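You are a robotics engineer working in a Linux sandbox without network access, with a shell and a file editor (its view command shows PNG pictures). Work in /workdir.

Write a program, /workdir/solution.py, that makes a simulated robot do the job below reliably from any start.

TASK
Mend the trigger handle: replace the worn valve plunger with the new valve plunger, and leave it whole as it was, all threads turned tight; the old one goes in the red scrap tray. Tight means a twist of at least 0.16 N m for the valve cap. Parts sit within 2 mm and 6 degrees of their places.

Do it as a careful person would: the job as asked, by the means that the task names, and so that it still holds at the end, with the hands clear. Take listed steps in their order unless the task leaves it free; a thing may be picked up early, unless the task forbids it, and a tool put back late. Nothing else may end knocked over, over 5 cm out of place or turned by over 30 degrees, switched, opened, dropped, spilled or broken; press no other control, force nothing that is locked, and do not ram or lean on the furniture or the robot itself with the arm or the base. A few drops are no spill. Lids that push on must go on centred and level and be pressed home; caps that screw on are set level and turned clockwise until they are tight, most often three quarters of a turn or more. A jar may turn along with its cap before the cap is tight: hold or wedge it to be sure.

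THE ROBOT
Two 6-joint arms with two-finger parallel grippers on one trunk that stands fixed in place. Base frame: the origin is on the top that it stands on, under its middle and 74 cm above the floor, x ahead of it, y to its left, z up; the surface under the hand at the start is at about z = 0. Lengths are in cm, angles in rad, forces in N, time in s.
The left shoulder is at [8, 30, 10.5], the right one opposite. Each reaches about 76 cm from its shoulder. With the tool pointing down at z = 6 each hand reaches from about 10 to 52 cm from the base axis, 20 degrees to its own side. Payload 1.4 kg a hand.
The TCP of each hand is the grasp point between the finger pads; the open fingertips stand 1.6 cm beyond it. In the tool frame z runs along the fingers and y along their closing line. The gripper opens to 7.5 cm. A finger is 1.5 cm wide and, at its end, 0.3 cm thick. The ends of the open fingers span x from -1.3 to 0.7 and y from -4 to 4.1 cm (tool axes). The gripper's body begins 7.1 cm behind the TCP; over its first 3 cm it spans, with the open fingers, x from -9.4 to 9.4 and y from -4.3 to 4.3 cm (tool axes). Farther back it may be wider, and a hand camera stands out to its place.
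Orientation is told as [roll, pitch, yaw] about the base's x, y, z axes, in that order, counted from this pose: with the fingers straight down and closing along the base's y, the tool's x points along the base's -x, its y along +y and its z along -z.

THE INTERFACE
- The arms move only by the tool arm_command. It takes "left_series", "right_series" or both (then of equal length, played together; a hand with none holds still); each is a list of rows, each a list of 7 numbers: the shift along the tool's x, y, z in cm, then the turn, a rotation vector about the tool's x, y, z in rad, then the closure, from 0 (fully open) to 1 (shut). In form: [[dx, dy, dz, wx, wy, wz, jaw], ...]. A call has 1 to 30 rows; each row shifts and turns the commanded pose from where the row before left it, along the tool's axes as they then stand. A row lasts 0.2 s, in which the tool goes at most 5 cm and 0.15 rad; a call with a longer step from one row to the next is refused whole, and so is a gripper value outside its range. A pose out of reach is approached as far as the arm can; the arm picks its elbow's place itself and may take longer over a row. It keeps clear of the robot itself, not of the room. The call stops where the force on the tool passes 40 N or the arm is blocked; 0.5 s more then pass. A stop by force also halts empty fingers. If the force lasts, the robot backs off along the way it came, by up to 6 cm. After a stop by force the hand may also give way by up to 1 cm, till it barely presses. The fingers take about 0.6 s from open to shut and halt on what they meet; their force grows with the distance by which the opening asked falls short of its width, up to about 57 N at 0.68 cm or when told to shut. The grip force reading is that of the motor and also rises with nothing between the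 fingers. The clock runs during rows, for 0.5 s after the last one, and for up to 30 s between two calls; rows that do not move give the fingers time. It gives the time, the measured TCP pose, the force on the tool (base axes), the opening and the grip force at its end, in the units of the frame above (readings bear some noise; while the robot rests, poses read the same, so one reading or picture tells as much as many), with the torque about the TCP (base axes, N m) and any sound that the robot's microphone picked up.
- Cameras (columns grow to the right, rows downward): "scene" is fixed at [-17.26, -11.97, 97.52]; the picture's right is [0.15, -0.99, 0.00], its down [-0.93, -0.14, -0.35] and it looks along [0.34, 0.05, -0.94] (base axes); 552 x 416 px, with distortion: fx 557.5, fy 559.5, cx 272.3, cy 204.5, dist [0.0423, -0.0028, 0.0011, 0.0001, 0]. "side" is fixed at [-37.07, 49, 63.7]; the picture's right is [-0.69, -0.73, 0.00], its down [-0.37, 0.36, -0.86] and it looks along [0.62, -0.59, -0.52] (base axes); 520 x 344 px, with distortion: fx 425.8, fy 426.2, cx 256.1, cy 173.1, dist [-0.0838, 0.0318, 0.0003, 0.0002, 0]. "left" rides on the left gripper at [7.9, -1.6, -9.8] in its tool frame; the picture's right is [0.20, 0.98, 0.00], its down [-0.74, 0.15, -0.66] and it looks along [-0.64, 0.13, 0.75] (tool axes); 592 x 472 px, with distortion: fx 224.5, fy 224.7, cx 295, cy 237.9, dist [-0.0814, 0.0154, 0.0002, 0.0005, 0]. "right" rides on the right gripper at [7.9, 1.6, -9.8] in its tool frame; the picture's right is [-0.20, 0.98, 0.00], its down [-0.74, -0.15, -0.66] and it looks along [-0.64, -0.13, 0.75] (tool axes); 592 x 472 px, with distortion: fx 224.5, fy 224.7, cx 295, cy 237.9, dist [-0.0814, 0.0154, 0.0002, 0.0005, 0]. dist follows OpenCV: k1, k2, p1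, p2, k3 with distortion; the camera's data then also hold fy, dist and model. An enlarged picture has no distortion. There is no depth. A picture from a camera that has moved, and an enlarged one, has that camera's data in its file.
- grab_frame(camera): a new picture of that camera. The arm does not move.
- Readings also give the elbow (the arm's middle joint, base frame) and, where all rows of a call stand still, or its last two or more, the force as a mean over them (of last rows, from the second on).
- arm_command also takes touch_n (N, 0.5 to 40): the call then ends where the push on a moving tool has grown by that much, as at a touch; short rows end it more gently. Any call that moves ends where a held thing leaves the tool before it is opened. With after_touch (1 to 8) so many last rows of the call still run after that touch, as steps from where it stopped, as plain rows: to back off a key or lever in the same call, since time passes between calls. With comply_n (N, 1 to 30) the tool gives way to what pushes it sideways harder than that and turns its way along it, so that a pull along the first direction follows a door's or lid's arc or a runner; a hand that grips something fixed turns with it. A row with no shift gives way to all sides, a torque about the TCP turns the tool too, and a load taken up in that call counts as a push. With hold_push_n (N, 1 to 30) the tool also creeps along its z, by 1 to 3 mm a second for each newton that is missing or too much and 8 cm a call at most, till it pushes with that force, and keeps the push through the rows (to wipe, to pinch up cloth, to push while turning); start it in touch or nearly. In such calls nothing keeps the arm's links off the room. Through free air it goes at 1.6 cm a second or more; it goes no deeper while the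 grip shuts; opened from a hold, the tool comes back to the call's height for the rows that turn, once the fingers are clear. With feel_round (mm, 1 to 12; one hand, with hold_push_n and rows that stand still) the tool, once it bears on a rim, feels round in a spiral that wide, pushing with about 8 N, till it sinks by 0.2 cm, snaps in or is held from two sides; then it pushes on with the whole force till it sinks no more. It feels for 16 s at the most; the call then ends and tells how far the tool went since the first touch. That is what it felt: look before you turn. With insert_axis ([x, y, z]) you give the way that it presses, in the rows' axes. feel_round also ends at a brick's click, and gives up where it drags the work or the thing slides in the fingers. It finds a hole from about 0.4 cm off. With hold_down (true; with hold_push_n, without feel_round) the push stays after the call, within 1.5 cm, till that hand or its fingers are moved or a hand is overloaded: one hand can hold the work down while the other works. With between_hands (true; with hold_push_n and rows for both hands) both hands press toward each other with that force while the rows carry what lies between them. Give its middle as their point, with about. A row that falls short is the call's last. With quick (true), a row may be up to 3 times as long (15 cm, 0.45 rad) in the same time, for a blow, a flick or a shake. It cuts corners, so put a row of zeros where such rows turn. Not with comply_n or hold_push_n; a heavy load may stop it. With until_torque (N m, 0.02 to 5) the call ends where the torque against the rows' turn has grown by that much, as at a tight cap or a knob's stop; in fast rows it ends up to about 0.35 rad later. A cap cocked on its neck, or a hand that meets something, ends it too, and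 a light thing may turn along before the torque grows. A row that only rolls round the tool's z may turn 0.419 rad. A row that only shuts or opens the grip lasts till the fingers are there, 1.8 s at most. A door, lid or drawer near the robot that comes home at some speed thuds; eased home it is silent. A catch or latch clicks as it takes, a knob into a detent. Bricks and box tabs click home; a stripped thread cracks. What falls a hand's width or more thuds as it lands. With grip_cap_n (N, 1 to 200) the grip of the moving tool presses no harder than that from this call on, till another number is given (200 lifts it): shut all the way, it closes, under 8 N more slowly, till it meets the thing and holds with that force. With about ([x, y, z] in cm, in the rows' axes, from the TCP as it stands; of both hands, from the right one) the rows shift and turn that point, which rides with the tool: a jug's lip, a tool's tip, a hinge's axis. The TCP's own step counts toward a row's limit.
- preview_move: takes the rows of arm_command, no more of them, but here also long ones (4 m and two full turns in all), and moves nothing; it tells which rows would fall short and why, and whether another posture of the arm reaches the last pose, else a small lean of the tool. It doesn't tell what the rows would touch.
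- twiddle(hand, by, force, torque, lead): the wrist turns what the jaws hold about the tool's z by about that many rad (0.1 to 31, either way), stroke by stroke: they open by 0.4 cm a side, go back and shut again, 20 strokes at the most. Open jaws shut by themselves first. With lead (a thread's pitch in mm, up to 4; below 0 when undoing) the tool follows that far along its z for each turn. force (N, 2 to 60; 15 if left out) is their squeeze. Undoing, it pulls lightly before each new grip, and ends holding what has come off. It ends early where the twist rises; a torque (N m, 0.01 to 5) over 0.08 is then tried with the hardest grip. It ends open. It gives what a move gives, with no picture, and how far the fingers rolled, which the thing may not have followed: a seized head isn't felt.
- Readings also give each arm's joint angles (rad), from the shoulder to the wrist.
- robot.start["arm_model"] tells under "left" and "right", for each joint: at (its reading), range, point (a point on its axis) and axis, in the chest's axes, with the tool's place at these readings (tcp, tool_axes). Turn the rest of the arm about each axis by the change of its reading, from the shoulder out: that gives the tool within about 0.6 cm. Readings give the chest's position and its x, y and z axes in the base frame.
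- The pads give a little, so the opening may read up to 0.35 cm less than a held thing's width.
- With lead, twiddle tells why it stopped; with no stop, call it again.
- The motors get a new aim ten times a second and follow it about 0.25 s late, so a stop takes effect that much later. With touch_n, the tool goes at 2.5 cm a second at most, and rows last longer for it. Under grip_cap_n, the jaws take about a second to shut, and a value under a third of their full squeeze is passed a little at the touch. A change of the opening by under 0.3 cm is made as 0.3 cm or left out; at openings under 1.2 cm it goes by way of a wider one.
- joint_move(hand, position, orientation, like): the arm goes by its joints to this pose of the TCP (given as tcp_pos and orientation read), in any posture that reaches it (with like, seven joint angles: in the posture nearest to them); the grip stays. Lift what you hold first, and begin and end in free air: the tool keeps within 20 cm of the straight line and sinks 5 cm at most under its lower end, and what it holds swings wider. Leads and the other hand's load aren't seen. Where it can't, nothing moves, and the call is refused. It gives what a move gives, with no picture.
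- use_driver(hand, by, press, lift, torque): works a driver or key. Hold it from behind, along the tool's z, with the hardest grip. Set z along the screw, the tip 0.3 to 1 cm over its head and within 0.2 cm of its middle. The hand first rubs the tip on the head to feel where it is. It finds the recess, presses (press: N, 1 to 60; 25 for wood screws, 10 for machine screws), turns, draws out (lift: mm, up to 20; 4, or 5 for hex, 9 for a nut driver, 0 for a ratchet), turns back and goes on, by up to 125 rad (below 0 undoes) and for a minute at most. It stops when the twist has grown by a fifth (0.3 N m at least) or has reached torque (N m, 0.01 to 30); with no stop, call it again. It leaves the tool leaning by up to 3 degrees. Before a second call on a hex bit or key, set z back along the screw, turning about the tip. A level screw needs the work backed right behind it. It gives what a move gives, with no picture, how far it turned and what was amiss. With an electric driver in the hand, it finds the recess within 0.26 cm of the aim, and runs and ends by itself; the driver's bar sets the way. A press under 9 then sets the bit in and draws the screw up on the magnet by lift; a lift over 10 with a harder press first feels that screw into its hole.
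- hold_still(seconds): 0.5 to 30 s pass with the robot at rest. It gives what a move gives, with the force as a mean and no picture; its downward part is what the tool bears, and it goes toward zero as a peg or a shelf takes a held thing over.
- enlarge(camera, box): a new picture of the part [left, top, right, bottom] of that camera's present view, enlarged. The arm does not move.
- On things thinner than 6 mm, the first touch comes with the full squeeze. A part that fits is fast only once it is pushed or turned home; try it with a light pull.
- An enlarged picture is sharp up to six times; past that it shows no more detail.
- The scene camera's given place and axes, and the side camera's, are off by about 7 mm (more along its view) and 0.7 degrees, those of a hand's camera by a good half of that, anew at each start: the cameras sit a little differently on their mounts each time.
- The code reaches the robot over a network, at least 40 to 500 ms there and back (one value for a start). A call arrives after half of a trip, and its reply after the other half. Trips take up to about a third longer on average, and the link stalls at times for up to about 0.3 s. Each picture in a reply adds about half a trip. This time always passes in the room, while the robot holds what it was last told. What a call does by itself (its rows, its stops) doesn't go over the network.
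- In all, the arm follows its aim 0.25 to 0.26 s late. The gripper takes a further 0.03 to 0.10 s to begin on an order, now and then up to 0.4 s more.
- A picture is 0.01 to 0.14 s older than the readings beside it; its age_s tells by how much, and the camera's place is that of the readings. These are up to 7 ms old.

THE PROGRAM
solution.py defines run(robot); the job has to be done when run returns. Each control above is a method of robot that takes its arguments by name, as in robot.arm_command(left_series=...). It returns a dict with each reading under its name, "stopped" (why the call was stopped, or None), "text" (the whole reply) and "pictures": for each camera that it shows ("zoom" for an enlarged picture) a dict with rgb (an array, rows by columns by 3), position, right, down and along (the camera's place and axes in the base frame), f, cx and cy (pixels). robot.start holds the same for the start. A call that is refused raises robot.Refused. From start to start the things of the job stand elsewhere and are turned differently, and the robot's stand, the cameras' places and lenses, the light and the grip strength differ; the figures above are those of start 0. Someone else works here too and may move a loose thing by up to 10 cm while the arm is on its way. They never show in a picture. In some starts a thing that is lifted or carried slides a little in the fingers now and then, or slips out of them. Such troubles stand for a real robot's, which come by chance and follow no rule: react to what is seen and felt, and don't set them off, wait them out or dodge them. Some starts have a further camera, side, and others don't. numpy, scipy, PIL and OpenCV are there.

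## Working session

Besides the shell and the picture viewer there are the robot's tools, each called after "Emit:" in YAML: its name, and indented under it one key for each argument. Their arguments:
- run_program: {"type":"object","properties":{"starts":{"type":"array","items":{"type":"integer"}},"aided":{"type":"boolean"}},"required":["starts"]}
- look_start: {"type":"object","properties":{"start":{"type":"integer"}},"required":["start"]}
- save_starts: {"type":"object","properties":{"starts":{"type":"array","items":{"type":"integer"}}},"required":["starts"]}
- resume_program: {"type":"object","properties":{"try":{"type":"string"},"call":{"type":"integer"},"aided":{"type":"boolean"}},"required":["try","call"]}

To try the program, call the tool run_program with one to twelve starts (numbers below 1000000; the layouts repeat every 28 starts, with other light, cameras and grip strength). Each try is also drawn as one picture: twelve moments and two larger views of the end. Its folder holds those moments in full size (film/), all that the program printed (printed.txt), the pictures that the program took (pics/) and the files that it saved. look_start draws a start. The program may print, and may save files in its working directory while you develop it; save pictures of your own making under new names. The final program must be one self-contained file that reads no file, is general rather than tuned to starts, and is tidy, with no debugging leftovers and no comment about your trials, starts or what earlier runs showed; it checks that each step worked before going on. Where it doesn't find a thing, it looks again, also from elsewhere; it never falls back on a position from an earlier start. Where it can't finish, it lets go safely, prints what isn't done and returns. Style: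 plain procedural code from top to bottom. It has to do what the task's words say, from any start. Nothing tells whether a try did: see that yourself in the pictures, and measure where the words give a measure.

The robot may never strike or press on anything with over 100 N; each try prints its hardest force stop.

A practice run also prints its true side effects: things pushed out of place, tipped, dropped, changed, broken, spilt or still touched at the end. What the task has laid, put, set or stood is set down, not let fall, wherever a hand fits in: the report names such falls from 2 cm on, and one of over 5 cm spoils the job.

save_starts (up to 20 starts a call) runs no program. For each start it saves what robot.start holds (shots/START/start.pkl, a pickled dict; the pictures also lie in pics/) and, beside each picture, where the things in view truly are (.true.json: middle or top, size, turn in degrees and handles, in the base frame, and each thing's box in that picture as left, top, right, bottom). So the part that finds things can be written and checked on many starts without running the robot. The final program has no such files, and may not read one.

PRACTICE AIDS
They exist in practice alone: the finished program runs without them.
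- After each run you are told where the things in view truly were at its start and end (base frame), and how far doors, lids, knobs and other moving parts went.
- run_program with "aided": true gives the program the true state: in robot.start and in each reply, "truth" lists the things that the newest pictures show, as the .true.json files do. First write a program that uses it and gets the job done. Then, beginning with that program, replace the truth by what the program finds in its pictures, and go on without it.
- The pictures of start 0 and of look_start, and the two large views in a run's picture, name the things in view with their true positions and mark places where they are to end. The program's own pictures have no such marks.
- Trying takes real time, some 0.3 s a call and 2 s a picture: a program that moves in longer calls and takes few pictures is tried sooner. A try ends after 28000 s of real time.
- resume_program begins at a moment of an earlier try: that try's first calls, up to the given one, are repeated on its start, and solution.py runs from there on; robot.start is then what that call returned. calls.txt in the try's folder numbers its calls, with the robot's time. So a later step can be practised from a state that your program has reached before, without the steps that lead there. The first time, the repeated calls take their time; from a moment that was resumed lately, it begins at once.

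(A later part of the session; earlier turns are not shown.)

```bash
cd /workdir && ls && ls src dev && wc -l src/*.py && cat dev/build.sh && cat src/a_base.py
```

```text
dev
pics
runs
shots
solution.py
src
start0
dev:
I_cap.pkl
I_spring.pkl
ba.py
ba2.py
build.sh
ev.py
fing.pkl
fing2.pkl
fx.py
g21.pkl
g22.pkl
g23.pkl
harness.py
lay.py
ld.py
lib0.py
m.png
m1.png
mont.py
none.py
ov.py
sheet.py
sheet_scene_0.png
sheet_scene_18.png
sheet_scene_9.png
show.py
src_ctx3
sub.py
sum.py
t1.py
t10.py
t11.py
t12.py
t13.py
t14.py
t15.py
t16.py
t17.py
t18.py
t19.py
t2.py
t20.py
t21.py
t22.py
t23.py
t24.py
t25.py
t26.py
t27.py
t28.py
t29.py
t3.py
t30.py
t31.py
t32.py
t4.py
t40.py
t41.py
t42.py
t43.py
t44.py
t45.py
t46.py
t47.py
t48.py
t5.py
t6.py
t7.py
t8.py
t9.py
tools.pkl
x1.py
x2.py
x3.py

src:
a_base.py
b_survey.py
c_motion.py
d_edges.py
e_calib.py
f_find.py
g_parts.py
h_cap.py
i_run.py
  281 src/a_base.py
   87 src/b_survey.py
  281 src/c_motion.py
  246 src/d_edges.py
  136 src/e_calib.py
  186 src/f_find.py
  230 src/g_parts.py
  104 src/h_cap.py
   37 src/i_run.py
 1588 total
#!/bin/bash
cd /workdir
if [ -z "$1" ]; then cat src/*.py > solution.py; else cat src/*.py dev/harness.py "$@" > solution.py; fi
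python -c "compile(open('solution.py').read(),'s','exec')"
"""Mend the trigger handle: change the valve plunger and screw the cap down again.

Lengths are in cm and angles in rad. A pose is a 4 x 4 matrix in the base frame; a posture holds the six joint
angles of an arm. The handle's frame lies on the bench under the valve, with x toward the white tube.
"""
from types import SimpleNamespace

import cv2
import numpy as np
from scipy.optimize import least_squares
from scipy.spatial.transform import Rotation

JOINTS = [0, 1, 3, 4, 5, 6]             # the readings that belong to the six real joints
DOWN = np.diag([-1.0, 1.0, -1.0])       # the tool's axes with the fingers straight down
UP = np.array([0.0, 0.0, 1.0])
PAD = np.array([0.0, 0.0, 1.0])         # the middle of the finger pads in the tool frame
NECK = 6.85                             # the height of the valve's mouth

# Each part's size, the height of its foot in the valve, where, how wide and how hard it is gripped,
# and the turns about its axis at which it looks different.
PLUNGER = SimpleNamespace(radius=0.75, height=4.5, seat=4.0, grip=3.85, width=0.8, force=30, looks=[0])
PARTS = {"cap": SimpleNamespace(radius=1.5, height=3.2, seat=6.6, grip=1.9, width=2.92, force=35,
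                                looks=np.radians([0, 10, 20])),
         "spring": SimpleNamespace(radius=0.7, height=2.6, seat=6.2, grip=1.9, width=1.3, force=12,
                                   looks=np.radians(np.arange(0, 360, 36))),
         "new plunger": PLUNGER, "worn plunger": PLUNGER}


class Unfinished(Exception):
    """A step could not be done."""


class Slipped(Unfinished):
    """The part has left the fingers."""


# ---------------------------------------------------------------- geometry

def turn(vector):
    return cv2.Rodrigues(np.asarray(vector, float))[0]


def rotvec(matrix):
    return Rotation.from_matrix(matrix).as_rotvec()


def frame(position, axes=np.eye(3)):
    pose = np.eye(4)
    pose[:3, :3], pose[:3, 3] = axes, position
    return pose


def flat(x, y, yaw):
    return frame([x, y, 0], turn([0, 0, yaw]))


def inverse(pose):
    return frame(-pose[:3, :3].T @ pose[:3, 3], pose[:3, :3].T)


def carry(pose, points):
    return np.asarray(points, float) @ pose[:3, :3].T + pose[:3, 3]


def nudge(step):
    """The pose of a small step: three shifts, then a rotation vector."""
    return frame(step[:3], turn(step[3:6]))


def step_of(pose):
    return np.r_[pose[:3, 3], rotvec(pose[:3, :3])]


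def raised(pose, height):
    return frame(height * UP) @ pose


def orthonormal(matrix):
    u, _, vt = np.linalg.svd(np.array(matrix, float))
    return u @ vt


def unit(vectors):
    return vectors / np.linalg.norm(vectors, axis=-1, keepdims=True)


def lattice(*axes):
    return np.stack(np.meshgrid(*axes, indexing="ij"), -1).reshape(-1, len(axes)).astype(float)


def ramp(value, low, high):
    return np.clip((value - low) / (high - low), 0, 1)


def wrap(angle):
    return (angle + np.pi) % (2 * np.pi) - np.pi


# ---------------------------------------------------------------- the arms' kinematics and bulk

def make_chain(zero, points, axes, tool):
    """An arm's joint axes and tool as they stand at the posture called zero."""
    return SimpleNamespace(zero=zero, points=points, axes=axes, tool=tool,
                           cross=np.array([np.cross(np.eye(3), axis) for axis in axes]))


def make_arm(start, hand):
    """An arm has two chains: one that gives its readings, and one, to be calibrated, that gives its true place."""
    model = start["arm_model"][hand]
    chest = frame(start["chest position"], orthonormal(start["chest axes"]).T)
    axes = np.array(model["axis"])[JOINTS] @ chest[:3, :3].T
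    chain = make_chain(np.array(model["at"])[JOINTS], carry(chest, np.array(model["point"])[JOINTS]),
                       unit(axes),
                       chest @ frame(model["tcp"], orthonormal(model["tool_axes"]).T))
    arm = SimpleNamespace(hand=hand, read=chain, true=chain, limits=np.array(model["range"])[JOINTS],
                          heading=np.zeros(6), jaw=0.0, held=None, hold=None,
                          band=np.outer([-1, 1], [0.008, 0.015, 0.017, 0.013, 0.009, 0.013]))
    take_readings(arm, start)
    arm.command = arm.tcp
    arm.camera = inverse(arm.tcp) @ make_view(start["pictures"][hand]).pose
    return arm


def take_readings(arm, reply):
    axes = Rotation.from_euler("xyz", reply[arm.hand + "_orientation"]).as_matrix() @ DOWN
    arm.tcp = frame(reply[arm.hand + "_tcp_pos"], axes)
    arm.reading = {key: reply[arm.hand + name] for key, name in
                   (("position", "_tcp_pos"), ("orientation", "_orientation"), ("like", "_joint angles"))}
    arm.angles = solve(arm.read, arm.tcp, np.array(reply[arm.hand + "_joint angles"])[JOINTS])[0]
    arm.gap = reply[arm.hand + "_finger_gap"]
    arm.force = np.array(reply[arm.hand + "_wrist_force"])
    arm.torque = np.array(reply[arm.hand + "_torque"])


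def links(chain, postures):
    """How far each of the six links has moved from where the chain has it, for one posture or many."""
    angle = (np.asarray(postures) - chain.zero)[..., None, None]
    moves = np.zeros(angle.shape[:-2] + (4, 4))
    moves[..., :3, :3] = np.eye(3) + np.sin(angle) * chain.cross + (1 - np.cos(angle)) * (chain.cross @ chain.cross)
    moves[..., :3, 3] = chain.points - (moves[..., :3, :3] @ chain.points[..., None])[..., 0]
    moves[..., 3, 3] = 1
    for i in range(1, 6):
        moves[..., i, :, :] = moves[..., i - 1, :, :] @ moves[..., i, :, :]
    return moves


def tool_pose(chain, posture):
    return links(chain, posture)[..., 5, :, :] @ chain.tool


def solve(chain, pose, posture):
    """The posture near the given one that has the tool at the pose, and whether there is one."""
    posture = np.array(posture, float)
    for _ in range(40):
        moves = links(chain, posture)
        now = moves[5] @ chain.tool
        error = np.r_[pose[:3, 3] - now[:3, 3], 20 * cv2.Rodrigues(pose[:3, :3] @ now[:3, :3].T)[0].ravel()]
        if np.linalg.norm(error) < 1e-3:
            break
        axes = (moves[:, :3, :3] @ chain.axes[..., None])[..., 0]
        points = (moves[:, :3, :3] @ chain.points[..., None])[..., 0] + moves[:, :3, 3]
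        jacobian = np.c_[np.cross(axes, now[:3, 3] - points), 20 * axes].T
        change = np.linalg.solve(jacobian.T @ jacobian + 0.05 * np.eye(6), jacobian.T @ error)
        posture += change * min(1, 0.4 / np.abs(change).max())
    return posture, np.linalg.norm(error) < 0.02


def gripper_spheres(arm, gap):
    """Spheres (x, y, z, radius) in the tool frame that cover the gripper and its camera."""
    spheres = [(-4.4, 0, -11, 3.4), (-4.4, 0, -16, 3.4), (2, 0, -11.3, 1.2),
               (7.9, 1.6 if arm.hand == "right" else -1.6, -10, 1.9)]
    spheres += [(x, y, -7.3, 1.6) for x in (-8, -4.4, -0.8) for y in (-4, 0, 4)]
    for rise, back in ((0.3, -0.4), (1.6, -1), (3.2, -2.4), (4.8, -4.2), (6.8, -8.4)):
        half = 0.2 + 0.15 * rise
        for x in np.linspace(0.5 - half, back, 2 + int(-back / 2)):
            spheres += [(x, side * (gap / 2 + half), 1.6 - rise, half + 0.1) for side in (-1, 1)]
    return np.array(spheres)


# Where these are among the spheres of an arm.
SHOULDER, UPPER_ARM, HAND, FINGERS = slice(0, 3), slice(2, 10), slice(19, None), slice(32, None)


def arm_spheres(arm, postures, gap):
    """Centres (posture, sphere, xyz) and radii of spheres that cover the arm and, last, what it holds."""
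    chain = arm.true
    shoulder, elbow, wrist, swivel = chain.points[1:5]
    top = elbow + 5.8 * np.cross(wrist - elbow, chain.axes[2]) / np.linalg.norm(wrist - elbow)
    hand = gripper_spheres(arm, gap)
    if arm.held:
        part = PARTS[arm.held]
        axis = carry(arm.hold, lattice([0], [0], np.linspace(part.radius, part.height - part.radius, 3)))
        hand = np.vstack([hand, np.c_[axis, [part.radius] * 3]])
    groups = [(1, [(*shoulder + side * chain.axes[1], 2) for side in (-3.5, 3.5)]),
              (1, [(*shoulder + t * (elbow - shoulder), 3.4) for t in np.linspace(0, 0.85, 7)] + [(*elbow, 5)]),
              (2, [(*top + t * (wrist - top), 3.6) for t in np.linspace(0, 1, 7)] + [(*top, 5)]),
              (3, [(*swivel + 1.8 * np.sign(chain.axes[4] @ (swivel - wrist)) * chain.axes[4], 3.8)]),
              (5, np.c_[carry(chain.tool, hand[:, :3]), hand[:, 3]])]
    link = np.concatenate([[i] * len(group) for i, group in groups])
    spheres = np.vstack([group for _, group in groups])
    moves = links(chain, np.atleast_2d(postures))[:, link]
    return (moves[..., :3, :3] @ spheres[:, :3, None])[..., 0] + moves[..., :3, 3], spheres[:, 3]


# ---------------------------------------------------------------- pictures

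def make_view(picture):
    """A picture with its camera's pose (x right, y down, z along) and lens."""
    axes = orthonormal([picture["right"], picture["down"], picture["along"]]).T
    lens = np.array([[picture["f"], 0, picture["cx"]], [0, picture.get("fy", picture["f"]), picture["cy"]], [0, 0, 1]])
    return SimpleNamespace(rgb=picture["rgb"], pose=frame(picture["position"], axes), lens=lens,
                           dist=np.array(picture.get("dist", np.zeros(5)), float), maps=None, robot=None, grip=None,
                           specks={})


def to_pixels(view, local):
    """Pixels of points in the camera's frame; those behind the camera or far aside land off the picture."""
    depth = np.maximum(local[..., 2], 1e-3)
    x, y = local[..., 0] / depth, local[..., 1] / depth
    k1, k2, p1, p2, k3 = view.dist
    r2 = np.minimum(x * x + y * y, 5)
    gain = 1 + r2 * (k1 + r2 * (k2 + r2 * k3))
    x, y = x * gain + p2 * r2 + 2 * x * (p1 * y + p2 * x), y * gain + p1 * r2 + 2 * y * (p1 * y + p2 * x)
    pixels = np.stack([view.lens[0, 0] * x + view.lens[0, 2], view.lens[1, 1] * y + view.lens[1, 2]], -1)
    return np.where((r2 < 5)[..., None], pixels, -1e3)


def project(view, points):
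    return to_pixels(view, carry(inverse(view.pose), points))


def on_level(view, pixels, height):
    """Where the rays of these pixels meet a level plane."""
    plain = cv2.undistortPointsIter(np.array(pixels, float).reshape(-1, 1, 2), view.lens, view.dist, None, None,
                                    (cv2.TERM_CRITERIA_COUNT, 20, 0)).reshape(-1, 2)
    rays = np.c_[plain, np.ones(len(plain))] @ view.pose[:3, :3].T
    return view.pose[:3, 3] + rays * ((height - view.pose[2, 3]) / np.minimum(rays[:, 2], -1e-3))[:, None]


def pixel_index(view, pixels):
    """Row and column of each pixel, and whether it lies in the picture."""
    size = np.array(view.rgb.shape[1::-1])
    index = np.clip(np.rint(pixels), 0, size - 1).astype(int)
    return index[..., 1], index[..., 0], ((pixels > 0) & (pixels < size - 1)).all(-1)


GREEN, WHITE, ORANGE, YELLOW, RED, BLUE, DARK = range(7)


def colour_maps(view):
    """How well each pixel agrees with each of the named colours, from 0 to 1."""
    if view.maps is None:
        rgb = cv2.GaussianBlur(view.rgb.astype(np.float32), (0, 0), 0.6)
        hue, saturation, value = np.moveaxis(cv2.cvtColor(rgb, cv2.COLOR_RGB2HSV), 2, 0)

        def tone(middle, width, least):
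            near = ramp(width - np.abs((hue - middle + 180) % 360 - 180), -2, 2)
            return near * ramp(saturation, 0.75 * least, 1.25 * least) * ramp(value, 25, 45)

        green = tone(150, 28, 0.15)
        bench = np.median(value[green > 0.5]) if (green > 0.5).mean() > 0.02 else 100
        white = ramp(-saturation, -0.22, -0.14) * ramp(value, 0.8 * bench, 1.15 * bench)
        dark = ramp(-saturation, -0.35, -0.25) * ramp(-value, -1.0 * bench, -0.7 * bench)
        view.maps = np.stack([green, white, tone(20, 10, 0.35), tone(48, 13, 0.45), tone(0, 10, 0.42),
                              tone(218, 24, 0.42), dark], -1).astype(np.float32)
    return view.maps


def robot_depth(view, arms):
    """For each pixel, how far off the nearest part of an arm is."""
    depth = np.full(view.rgb.shape[:2], 1e3, np.float32)
    spheres = [arm_spheres(arm, arm.angles, arm.gap) for arm in arms]
    local = carry(inverse(view.pose), np.vstack([centres[0] for centres, _ in spheres]))
    radii = np.concatenate([radii for _, radii in spheres])
    for i in np.argsort(-local[:, 2]):
        if local[i, 2] > radii[i] + 2:
            centre = np.clip(to_pixels(view, local[i]), -9e3, 9e3).astype(int)
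            size = int(view.lens[0, 0] * (radii[i] + 0.4 + 0.005 * local[i, 2]) / local[i, 2])
            cv2.circle(depth, tuple(centre.tolist()), size, float(local[i, 2] - radii[i]), -1)
    return depth
```

```bash
cd /workdir && cat src/b_survey.py src/c_motion.py
```

```text
# ---------------------------------------------------------------- finding the big things

def probes(*groups):
    """Rows of x, y, z, colour, weight: where a thing shows a colour, or (weight below 0) does not."""
    return np.vstack([np.c_[points, np.tile([colour, weight / len(points)], (len(points), 1))]
                      for points, colour, weight in groups])


def on_leaflet(places):
    """Points on the leaflet's leaning face, from (across, share of its height)."""
    places = np.asarray(places, float)
    return np.c_[places[:, 0], 15.1 * places[:, 1] - 9.65, 26.5 * places[:, 1]]


HANDLE_PROBES = probes(
    ([[0, 0, 8.2]], YELLOW, 2), (lattice([-0.7, 0.7], [-0.7, 0.7], [8.2]), YELLOW, 2),
    (lattice([-3, 3], [-3, 3], [8.2]), YELLOW, -1), (lattice(np.arange(-10.5, -2.9, 1.5), [0], [5]), ORANGE, 4),
    (lattice([-16, -9, -5, 2, 9, 11], [-2.2, 2.2], [0.8]), WHITE, 2), (lattice([-13.5, 6.1], [-1, 1], [5.6]), DARK, 1),
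    (lattice([-15, -8, 0, 9], [-5, 5], [0]), GREEN, 1), (lattice([-15, -8, 0, 9], [-6, 6], [0]), WHITE, -3))
TRAY_PROBES = probes(
    ([[0, 0, 1.5]], RED, 1), (lattice([-6, -3, 0, 3, 6], [-4, 0, 4], [2]), RED, 6),
    (lattice([-8.5, 8.5], [-3, 0, 3], [2]), RED, -2), (lattice([-5, 0, 5], [-6.5, 6.5], [2]), RED, -2))
LEAFLET_FACE = on_leaflet(lattice(np.linspace(-20, 20, 9), [0.04, 0.4, 0.8, 0.96]))
LEAFLET_PRINT = on_leaflet([[-19, 0.11], [-17, 0.1], [-4, 0.59], [-2, 0.56], [8.5, 0.57], [10.5, 0.54], [-2, 0.28]])
LEAFLET_PROBES = probes(
    (on_leaflet([[0, 0.4]]), GREEN, -0.1), (LEAFLET_FACE, WHITE, 5), (LEAFLET_FACE, GREEN, -8),
    (LEAFLET_PRINT, ORANGE, 4), (LEAFLET_PRINT, WHITE, -5),
    (lattice(np.linspace(-20, 20, 9), [-10.7, -13], [0]), GREEN, 3),
    (lattice(np.linspace(-20, 20, 9), [-10.7], [0]), WHITE, -2),
    (on_leaflet(lattice([-22, 22], [0.05, 0.2, 0.35, 0.5])), GREEN, 2))


def agreement(views, marks, places):
    """How well the views bear out a thing at each place (x, y, yaw): about 1 for each view that shows it whole."""
    cos, sin = np.cos(places[:, 2:]), np.sin(places[:, 2:])
    points = np.stack([places[:, :1] + cos * marks[:, 0] - sin * marks[:, 1],
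                       places[:, 1:2] + sin * marks[:, 0] + cos * marks[:, 1], 0 * cos + marks[:, 2]], -1)
    total = np.zeros(len(places))
    for view in views:
        local = carry(inverse(view.pose), points)
        row, column, seen = pixel_index(view, to_pixels(view, local))
        seen &= local[..., 2] < view.robot[row, column]
        total += (colour_maps(view)[row, column, marks[:, 3].astype(int)] * seen) @ marks[:, 4]
    return total / np.abs(marks[marks[:, 4] > 0, 4]).sum()


def locate(views, marks, pitch, middle=(30, 0), reach=80):
    """The place (x, y, yaw) that fits the views best, and its score. The first mark must lie over the origin."""
    spots = lattice(np.arange(-reach, reach, pitch), np.arange(-reach, reach, pitch), [0]) + [*middle, 0]
    if marks[0, 4] > 0:
        spots = spots[agreement(views, marks[:1], spots) > 0.3]
    else:
        spots = spots[spots[:, 0] > 0]
    if not len(spots):
        return None, 0
    places = np.vstack([spots + [0, 0, yaw] for yaw in np.arange(0, 2 * np.pi, np.pi / 12)])
    scores = np.concatenate([agreement(views, marks, part) for part in np.array_split(places, len(places) // 3000 + 1)])
    best, best_score = None, 0
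    for place in places[np.argsort(-scores)[:25]]:
        for scale in (0.6, 0.4, 0.2):
            near = place + lattice(*[np.arange(-2, 3)] * 3) * scale * [pitch, pitch, 0.2]
            scores = agreement(views, marks, near)
            place = near[scores >= scores.max() - 0.01].mean(0)
        if scores.max() > best_score:
            best, best_score = place, scores.max()
    return best, best_score



def survey(job):
    """Find the handle, the leaflet and the tray, and take the arm that is nearer to the valve."""
    views = {name: make_view(picture) for name, picture in job.robot.start["pictures"].items()}
    for view in views.values():
        view.robot = robot_depth(view, [job.arm, job.other])
    fixed = [views[name] for name in job.cameras]
    for name, marks, pitch, among, least in (("leaflet", LEAFLET_PROBES, 3, list(views.values()), 0.45),
                                             ("handle", HANDLE_PROBES, 1, fixed, 0.45),
                                             ("tray", TRAY_PROBES, 2, fixed, 0.5)):
        place, score = locate(among, marks, pitch)
        if score > least:
            job.places[name] = flat(*place)
    if "handle" not in job.places:
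        raise Unfinished("the trigger handle was not found")
    if job.places["handle"][1, 3] > 0:
        job.arm, job.other = job.other, job.arm
    job.views = fixed

# ---------------------------------------------------------------- keeping clear

LOW = 4.5       # things on the bench that are not looked for are no higher than this


def box(pose, low, high):
    low, high = np.array(low, float), np.array(high, float)
    return inverse(pose @ frame((low + high) / 2)), (high - low) / 2


def valve_top(job):
    return max([NECK] + [PARTS[name].seat + PARTS[name].height for name in job.stack])


def obstacles(job):
    """For each thing: how far to keep off it, and boxes that cover it."""
    foot = [box(flat(0, 0, yaw), [-5, -2.2, 0], [5, 2.2, 4.2]) for yaw in (0, 1.05, 2.1)]
    found = {"foot": (1.5, foot), "post": (5, [box(np.eye(4), [-3, -3, 0], [3, 3, 11]),
                                               box(frame(11 * UP, turn([0, -0.35, 0])), [-2, -2, 0], [2, 2, 80])])}
    for name, pose in job.places.items():
        if name == "handle":
            found[name] = 1.5, [box(pose, [-17.9, -3, 0], [12.2, 3, 1]), box(pose, [-17.3, -1.6, 0], [13.2, 1.6, 6.1]),
                                *(box(pose, [x - 0.8, -2.5, 0], [x + 0.8, 2.5, 6.1]) for x in CLAMPS)]
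            found["valve"] = 1.5, [box(pose, [-1.4, -1.4, 0], [1.4, 1.4, valve_top(job)])]
        elif name == "leaflet":
            face = pose @ frame([0, -9.65, 0], turn([-0.518, 0, 0]))
            found[name] = 4, [box(face, [-21, 0, 0], [21, 0.6, 30.5]), box(pose, [-21, -9.65, 0], [21, 9.65, 0.6]),
                              box(pose, [-10, -1, 0], [10, 9, 15])]
        elif name == "tray":
            found[name] = 1.5, [box(pose, [x - a, y - b, 0], [x + a, y + b, 3]) for x, y, a, b in
                                ((-6.8, 0, 0.2, 5), (6.8, 0, 0.2, 5), (0, -4.8, 7, 0.2), (0, 4.8, 7, 0.2))]
        else:
            radius, height = PARTS[name].radius, PARTS[name].height
            found[name] = 2.5, [box(pose, [-radius, -radius, 0], [radius, radius, height])]
    return found


def box_distance(boxes, points):
    gaps = np.array([np.abs(carry(into, points)) - half for into, half in boxes])
    return (np.linalg.norm(np.maximum(gaps, 0), axis=-1) + np.minimum(gaps.max(-1), 0)).min(0)


def crowding(job, postures, floor=LOW, ignore=(), gap=None):
    """For each posture: a cost that grows as the arm nears things, and its least distance from them.

    Only the fingers and their load may go below the height of low things, down to the floor.
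    """
    arm, other = job.arm, job.other
    centres, radii = arm_spheres(arm, postures, arm.gap if gap is None else gap)
    if arm.held in ignore:
        centres, radii = centres[:, :-3], radii[:-3]
    rooms = [(margin, box_distance(boxes, centres) - radii)
             for name, (margin, boxes) in obstacles(job).items() if name not in ignore]
    heights = centres[..., 2] - radii
    rooms += [(0.5, heights[:, HAND.start:FINGERS.start] - LOW), (0.5, heights[:, FINGERS] - floor)]
    stand = [box(flat(*arm.true.points[0, :2], 0), [-3.5, -3.5, 0], [3.5, 3.5, 12])]
    rooms.append((1.5, box_distance(stand, centres[:, HAND]) - radii[HAND]))
    apart = np.linalg.norm(centres[:, HAND, None] - centres[:, None, :UPPER_ARM.stop], axis=-1) - radii[HAND, None]
    rooms += [(1.5, (apart[..., UPPER_ARM] - radii[UPPER_ARM]).min(-1)), (1.2, apart[..., SHOULDER].min(-1) - 5.9)]
    far, far_radii = arm_spheres(other, other.angles, other.gap)
    far, far_radii = far[0, far_radii > 1.5], far_radii[far_radii > 1.5]
    big = radii > 1.5
    rooms.append((8, (np.linalg.norm(centres[:, big, None] - far, axis=-1) - far_radii).min(-1) - radii[big]))
    cost = sum((np.maximum(1 - room / margin, 0) ** 2).sum(1) for margin, room in rooms)
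    return cost, np.min([room.min(1) for _, room in rooms], 0)


def bearing(arm, point):
    x, y = point[:2] - arm.true.points[0, :2]
    return np.arctan2(y, x)


def aimed(arm, point, roll=0.0, lean=0.0):
    """The tool at a point, rolled from the arm's own bearing, its fingers leaning outward from straight down."""
    return frame(point, turn([0, 0, bearing(arm, point)]) @ turn([0, -lean, 0]) @ turn([0, 0, roll]) @ DOWN)


def reach(arm, pose, seed=None):
    """The posture that has the tool at the pose, or None where the joints cannot take it."""
    if seed is None:
        seed = [bearing(arm, pose[:3, 3]), 0.3, 1.4, 1.0, 1.57, 0]
    posture, solved = solve(arm.true, pose, seed)
    posture[5] = wrap(posture[5])
    room = np.minimum(posture - arm.limits[:, 0], arm.limits[:, 1] - posture)
    return posture if solved and (room > [0.05, 0.05, 0.1, 0.03, 0.05, 0.1]).all() else None


def leaned(arm, pose, seed=None):
    """The posture for a pose, with the tool leaning outward about its load's foot as far as the wrist needs."""
    about = frame(carry(pose, arm.hold[:3, 3] if arm.held else PAD))
    across = turn([0, 0, bearing(arm, pose[:3, 3])]) @ [0, -1, 0]
    for lean in 0.004 * np.arange(17) ** 2:
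        posture = reach(arm, about @ frame([0, 0, 0], turn(lean * across)) @ inverse(about) @ pose, seed)
        if posture is not None:
            return posture
    return None


def through(postures, pace=0.06):
    """Evenly spaced postures along the straight legs between the given ones."""
    legs = [np.linspace(a, b, 2 + int(np.abs((b - a) * [1, 1, 1, 0.5, 0.5, 0.5]).max() / pace))[1:]
            for a, b in zip(postures, postures[1:])]
    return np.vstack(legs)


def plan(job, goal, floor):
    """The least crowded way from the present posture to the goal: straight, or by way of a drawn-in arm."""
    arm = job.arm
    start = arm.angles
    ends_cost, ends_room = crowding(job, [start, goal], floor)

    def rate(way):
        steps = through(way)
        cost, room = crowding(job, steps, floor)
        return 0.03 * len(steps) + np.maximum(cost - ends_cost.max(), 0).sum(), room.min()

    ways = [[start, goal]]
    rates = [rate(ways[0])]
    if rates[0][0] > 0.03 * len(through(ways[0])) + 0.05:
        for lift in (2, 4, 7):
            first, last = (leaned(arm, raised(tool_pose(arm.true, end), lift), end) for end in (start, goal))
            ways += [[start, *vias, goal] for vias in ([first], [last], [first, last])
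                     if all(via is not None for via in vias)]
        for radius, height, lean in ((15, 15, 0.1), (20, 20, 0.3), (28, 15, 0.1), (26, 25, 0.5), (36, 20, 0.4)):
            drawn = reach(arm, aimed(arm, arm.true.points[0] * [1, 1, 0] + [radius, 0, height], 0, lean))
            if drawn is None:
                continue
            for roll in (start[5], goal[5], -1.4, 0, 1.4):
                first, last = (np.r_[end[0], drawn[1:5], roll] for end in (start, goal))
                ways += [[start, *vias, goal] for vias in ([first], [last], [(first + last) / 2], [first, last])]
        rates += [rate(way) for way in ways[1:]]
    best = int(np.argmin([cost for cost, _ in rates]))
    if rates[best][1] < min(ends_room.min(), 0) - 1:
        raise Unfinished("the arm found no free way")
    return through(ways[best], 0.1)


# ---------------------------------------------------------------- moving

PLAY = np.array([-0.0026, 0, 0, 0, 0, 0])       # how far a link stays behind its motor, by its last way of turning
MOST_SLACK = np.array([0.04, 0.11, 0.09, 0.05, 0.04, 0.045])


def tool_now(arm):
    return tool_pose(arm.true, arm.angles + PLAY * arm.heading)


def slack_of(arm):
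    """How far each joint's command lies beyond its reading."""
    return solve(arm.read, arm.command, arm.angles)[0] - arm.angles


def note(job, reply):
    arm, before = job.arm, job.arm.angles
    take_readings(arm, reply)
    arm.heading = np.where(np.abs(arm.angles - before) > 0.002, np.sign(arm.angles - before), arm.heading)
    stopped = bool(reply["stopped"]) or "commanded pose is now" in reply["text"]
    if stopped:
        arm.command = arm.tcp
    if arm.held and arm.gap < 0.5 * PARTS[arm.held].width:
        name, arm.held = arm.held, None
        raise Slipped(f"the {name} slipped out of the fingers")
    return not stopped


def send(job, commands, rest=1, **options):
    """Command these joint readings in turn; False where the call was stopped."""
    arm, rows = job.arm, []
    for posture in commands:
        goal = tool_pose(arm.read, np.clip(posture, arm.limits[:, 0] + 0.005, arm.limits[:, 1] - 0.005))
        step = step_of(inverse(arm.command) @ goal)
        for left in range(1 + int(max(np.linalg.norm(step[:3]) / 4, np.linalg.norm(step[3:]) / 0.145)), 0, -1):
            step = step_of(inverse(arm.command) @ goal) / left
            row = np.r_[np.round(step[:3], 2), np.round(step[3:], 3)]
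            arm.command = arm.command @ nudge(row)
            rows.append([*row.tolist(), arm.jaw])
    rows += [[0, 0, 0, 0, 0, 0, arm.jaw]] * rest
    for first in range(0, len(rows), 30):
        if not note(job, job.robot.arm_command(**{arm.hand + "_series": rows[first:first + 30]}, **options)):
            return False
    return True


def learn_slack(job, last_way):
    """A joint that has just run freely rests at one edge of its slack.

    More slack than a joint can have means that the robot has shifted the command; that is then set anew.
    """
    arm, slack = job.arm, slack_of(job.arm)
    if (np.abs(slack) > MOST_SLACK).any():
        note(job, job.robot.joint_move(hand=arm.hand, **arm.reading))
        arm.command = arm.tcp
        return
    for joint in np.flatnonzero(last_way):
        edge = int(last_way[joint] > 0)
        miss = np.clip(slack[joint] - arm.band[edge, joint], -0.02, 0.02)
        arm.band[edge, joint] += 0.7 * miss
        arm.band[1 - edge, joint] -= 0.35 * miss
    middle, half = arm.band.mean(0), np.clip((arm.band[1] - arm.band[0]) / 2, 0.003, 0.035)
    arm.band = np.array([middle - half, middle + half])


def follow(job, postures, free=True, **options):
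    """Run through postures, each command leading its joint by the slack that it has to take up."""
    arm = job.arm
    angles, slack, commands = arm.angles, np.clip(slack_of(arm), *arm.band), []
    for posture in postures:
        change = posture - angles
        slack = np.clip(slack + 8 * change, *arm.band)
        angles = angles + change
        commands.append(angles + slack)
    done = send(job, commands, **options)
    if done and free:
        learn_slack(job, np.sign(change) * (np.abs(change) > 0.006))
    return done


def settle(job, pose, within=0.06, tries=6):
    """Bring the tool to the pose by small corrections of single joints; tells how far off it stays."""
    arm = job.arm
    goal = leaned(arm, pose, arm.angles)
    if goal is None:
        return np.inf
    pose = tool_pose(arm.true, goal)
    for _ in range(tries):
        off = step_of(inverse(pose) @ tool_now(arm))
        if np.linalg.norm(off[:3] * [1, 1, 0.5]) < within and np.linalg.norm(off[3:]) < 0.12 * within:
            break
        before, slack = arm.angles, slack_of(arm)
        error = goal - PLAY * arm.heading - arm.angles
        moving = np.abs(error) > within * np.array([0.018, 0.022, 0.022, 0.03, 0.03, 0.1])
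        ahead = np.where(error > 0, np.maximum(arm.band[1], slack), np.minimum(arm.band[0], slack))
        resting = (slack + arm.band.mean(0)) / 2
        if not send(job, [arm.angles + np.where(moving, error + np.clip(ahead, -0.06, 0.06), resting)]):
            break
        learn_slack(job, np.sign(error) * moving * (np.sign(error) * (arm.angles - before) > 0.001))
    return np.linalg.norm(tool_now(arm)[:3, 3] - pose[:3, 3])


def straight(job, pose, pace=0.6, free=True, **options):
    """Take the tool along a straight line to the pose."""
    arm = job.arm
    start, postures = tool_now(arm), [arm.angles]
    step = step_of(inverse(start) @ pose)
    count = 1 + int(max(np.linalg.norm(step[:3]) / pace, np.linalg.norm(step[3:]) / 0.12))
    for i in range(1, count + 1):
        posture = leaned(arm, start @ nudge(step * i / count), postures[-1])
        if posture is not None:
            postures.append(posture)
    return len(postures) > 1 and follow(job, postures[1:], free, **options)


def rise(job, height):
    """Take the tool straight up till its fingertips, and what it holds, are at a height."""
    arm = job.arm
    now = tool_now(arm)
    lowest = min(carry(now, [0, 0, 1.6])[2], (now @ arm.hold)[2, 3] if arm.held else np.inf)
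    if lowest < height - 0.2:
        straight(job, raised(now, height - lowest))


def travel(job, goal, floor=LOW):
    """Go to a posture through free air; a stop on the way is followed by a new plan."""
    for _ in range(3):
        if follow(job, plan(job, goal, floor)) or np.abs(job.arm.angles - goal).max() < 0.04:
            return
    raise Unfinished("the arm was stopped on its way")


def set_jaw(job, gap, force=None):
    """Open the fingers to a gap, or with a force shut them on what lies between."""
    arm = job.arm
    arm.jaw = round(float(np.clip(1 - gap / 7.5, 0, 1)), 3)
    send(job, [], 2, **({"grip_cap_n": force} if force else {}))


def relax(job):
    """Take the push off the joints without moving them."""
    send(job, [job.arm.angles + job.arm.band.mean(0)])
```

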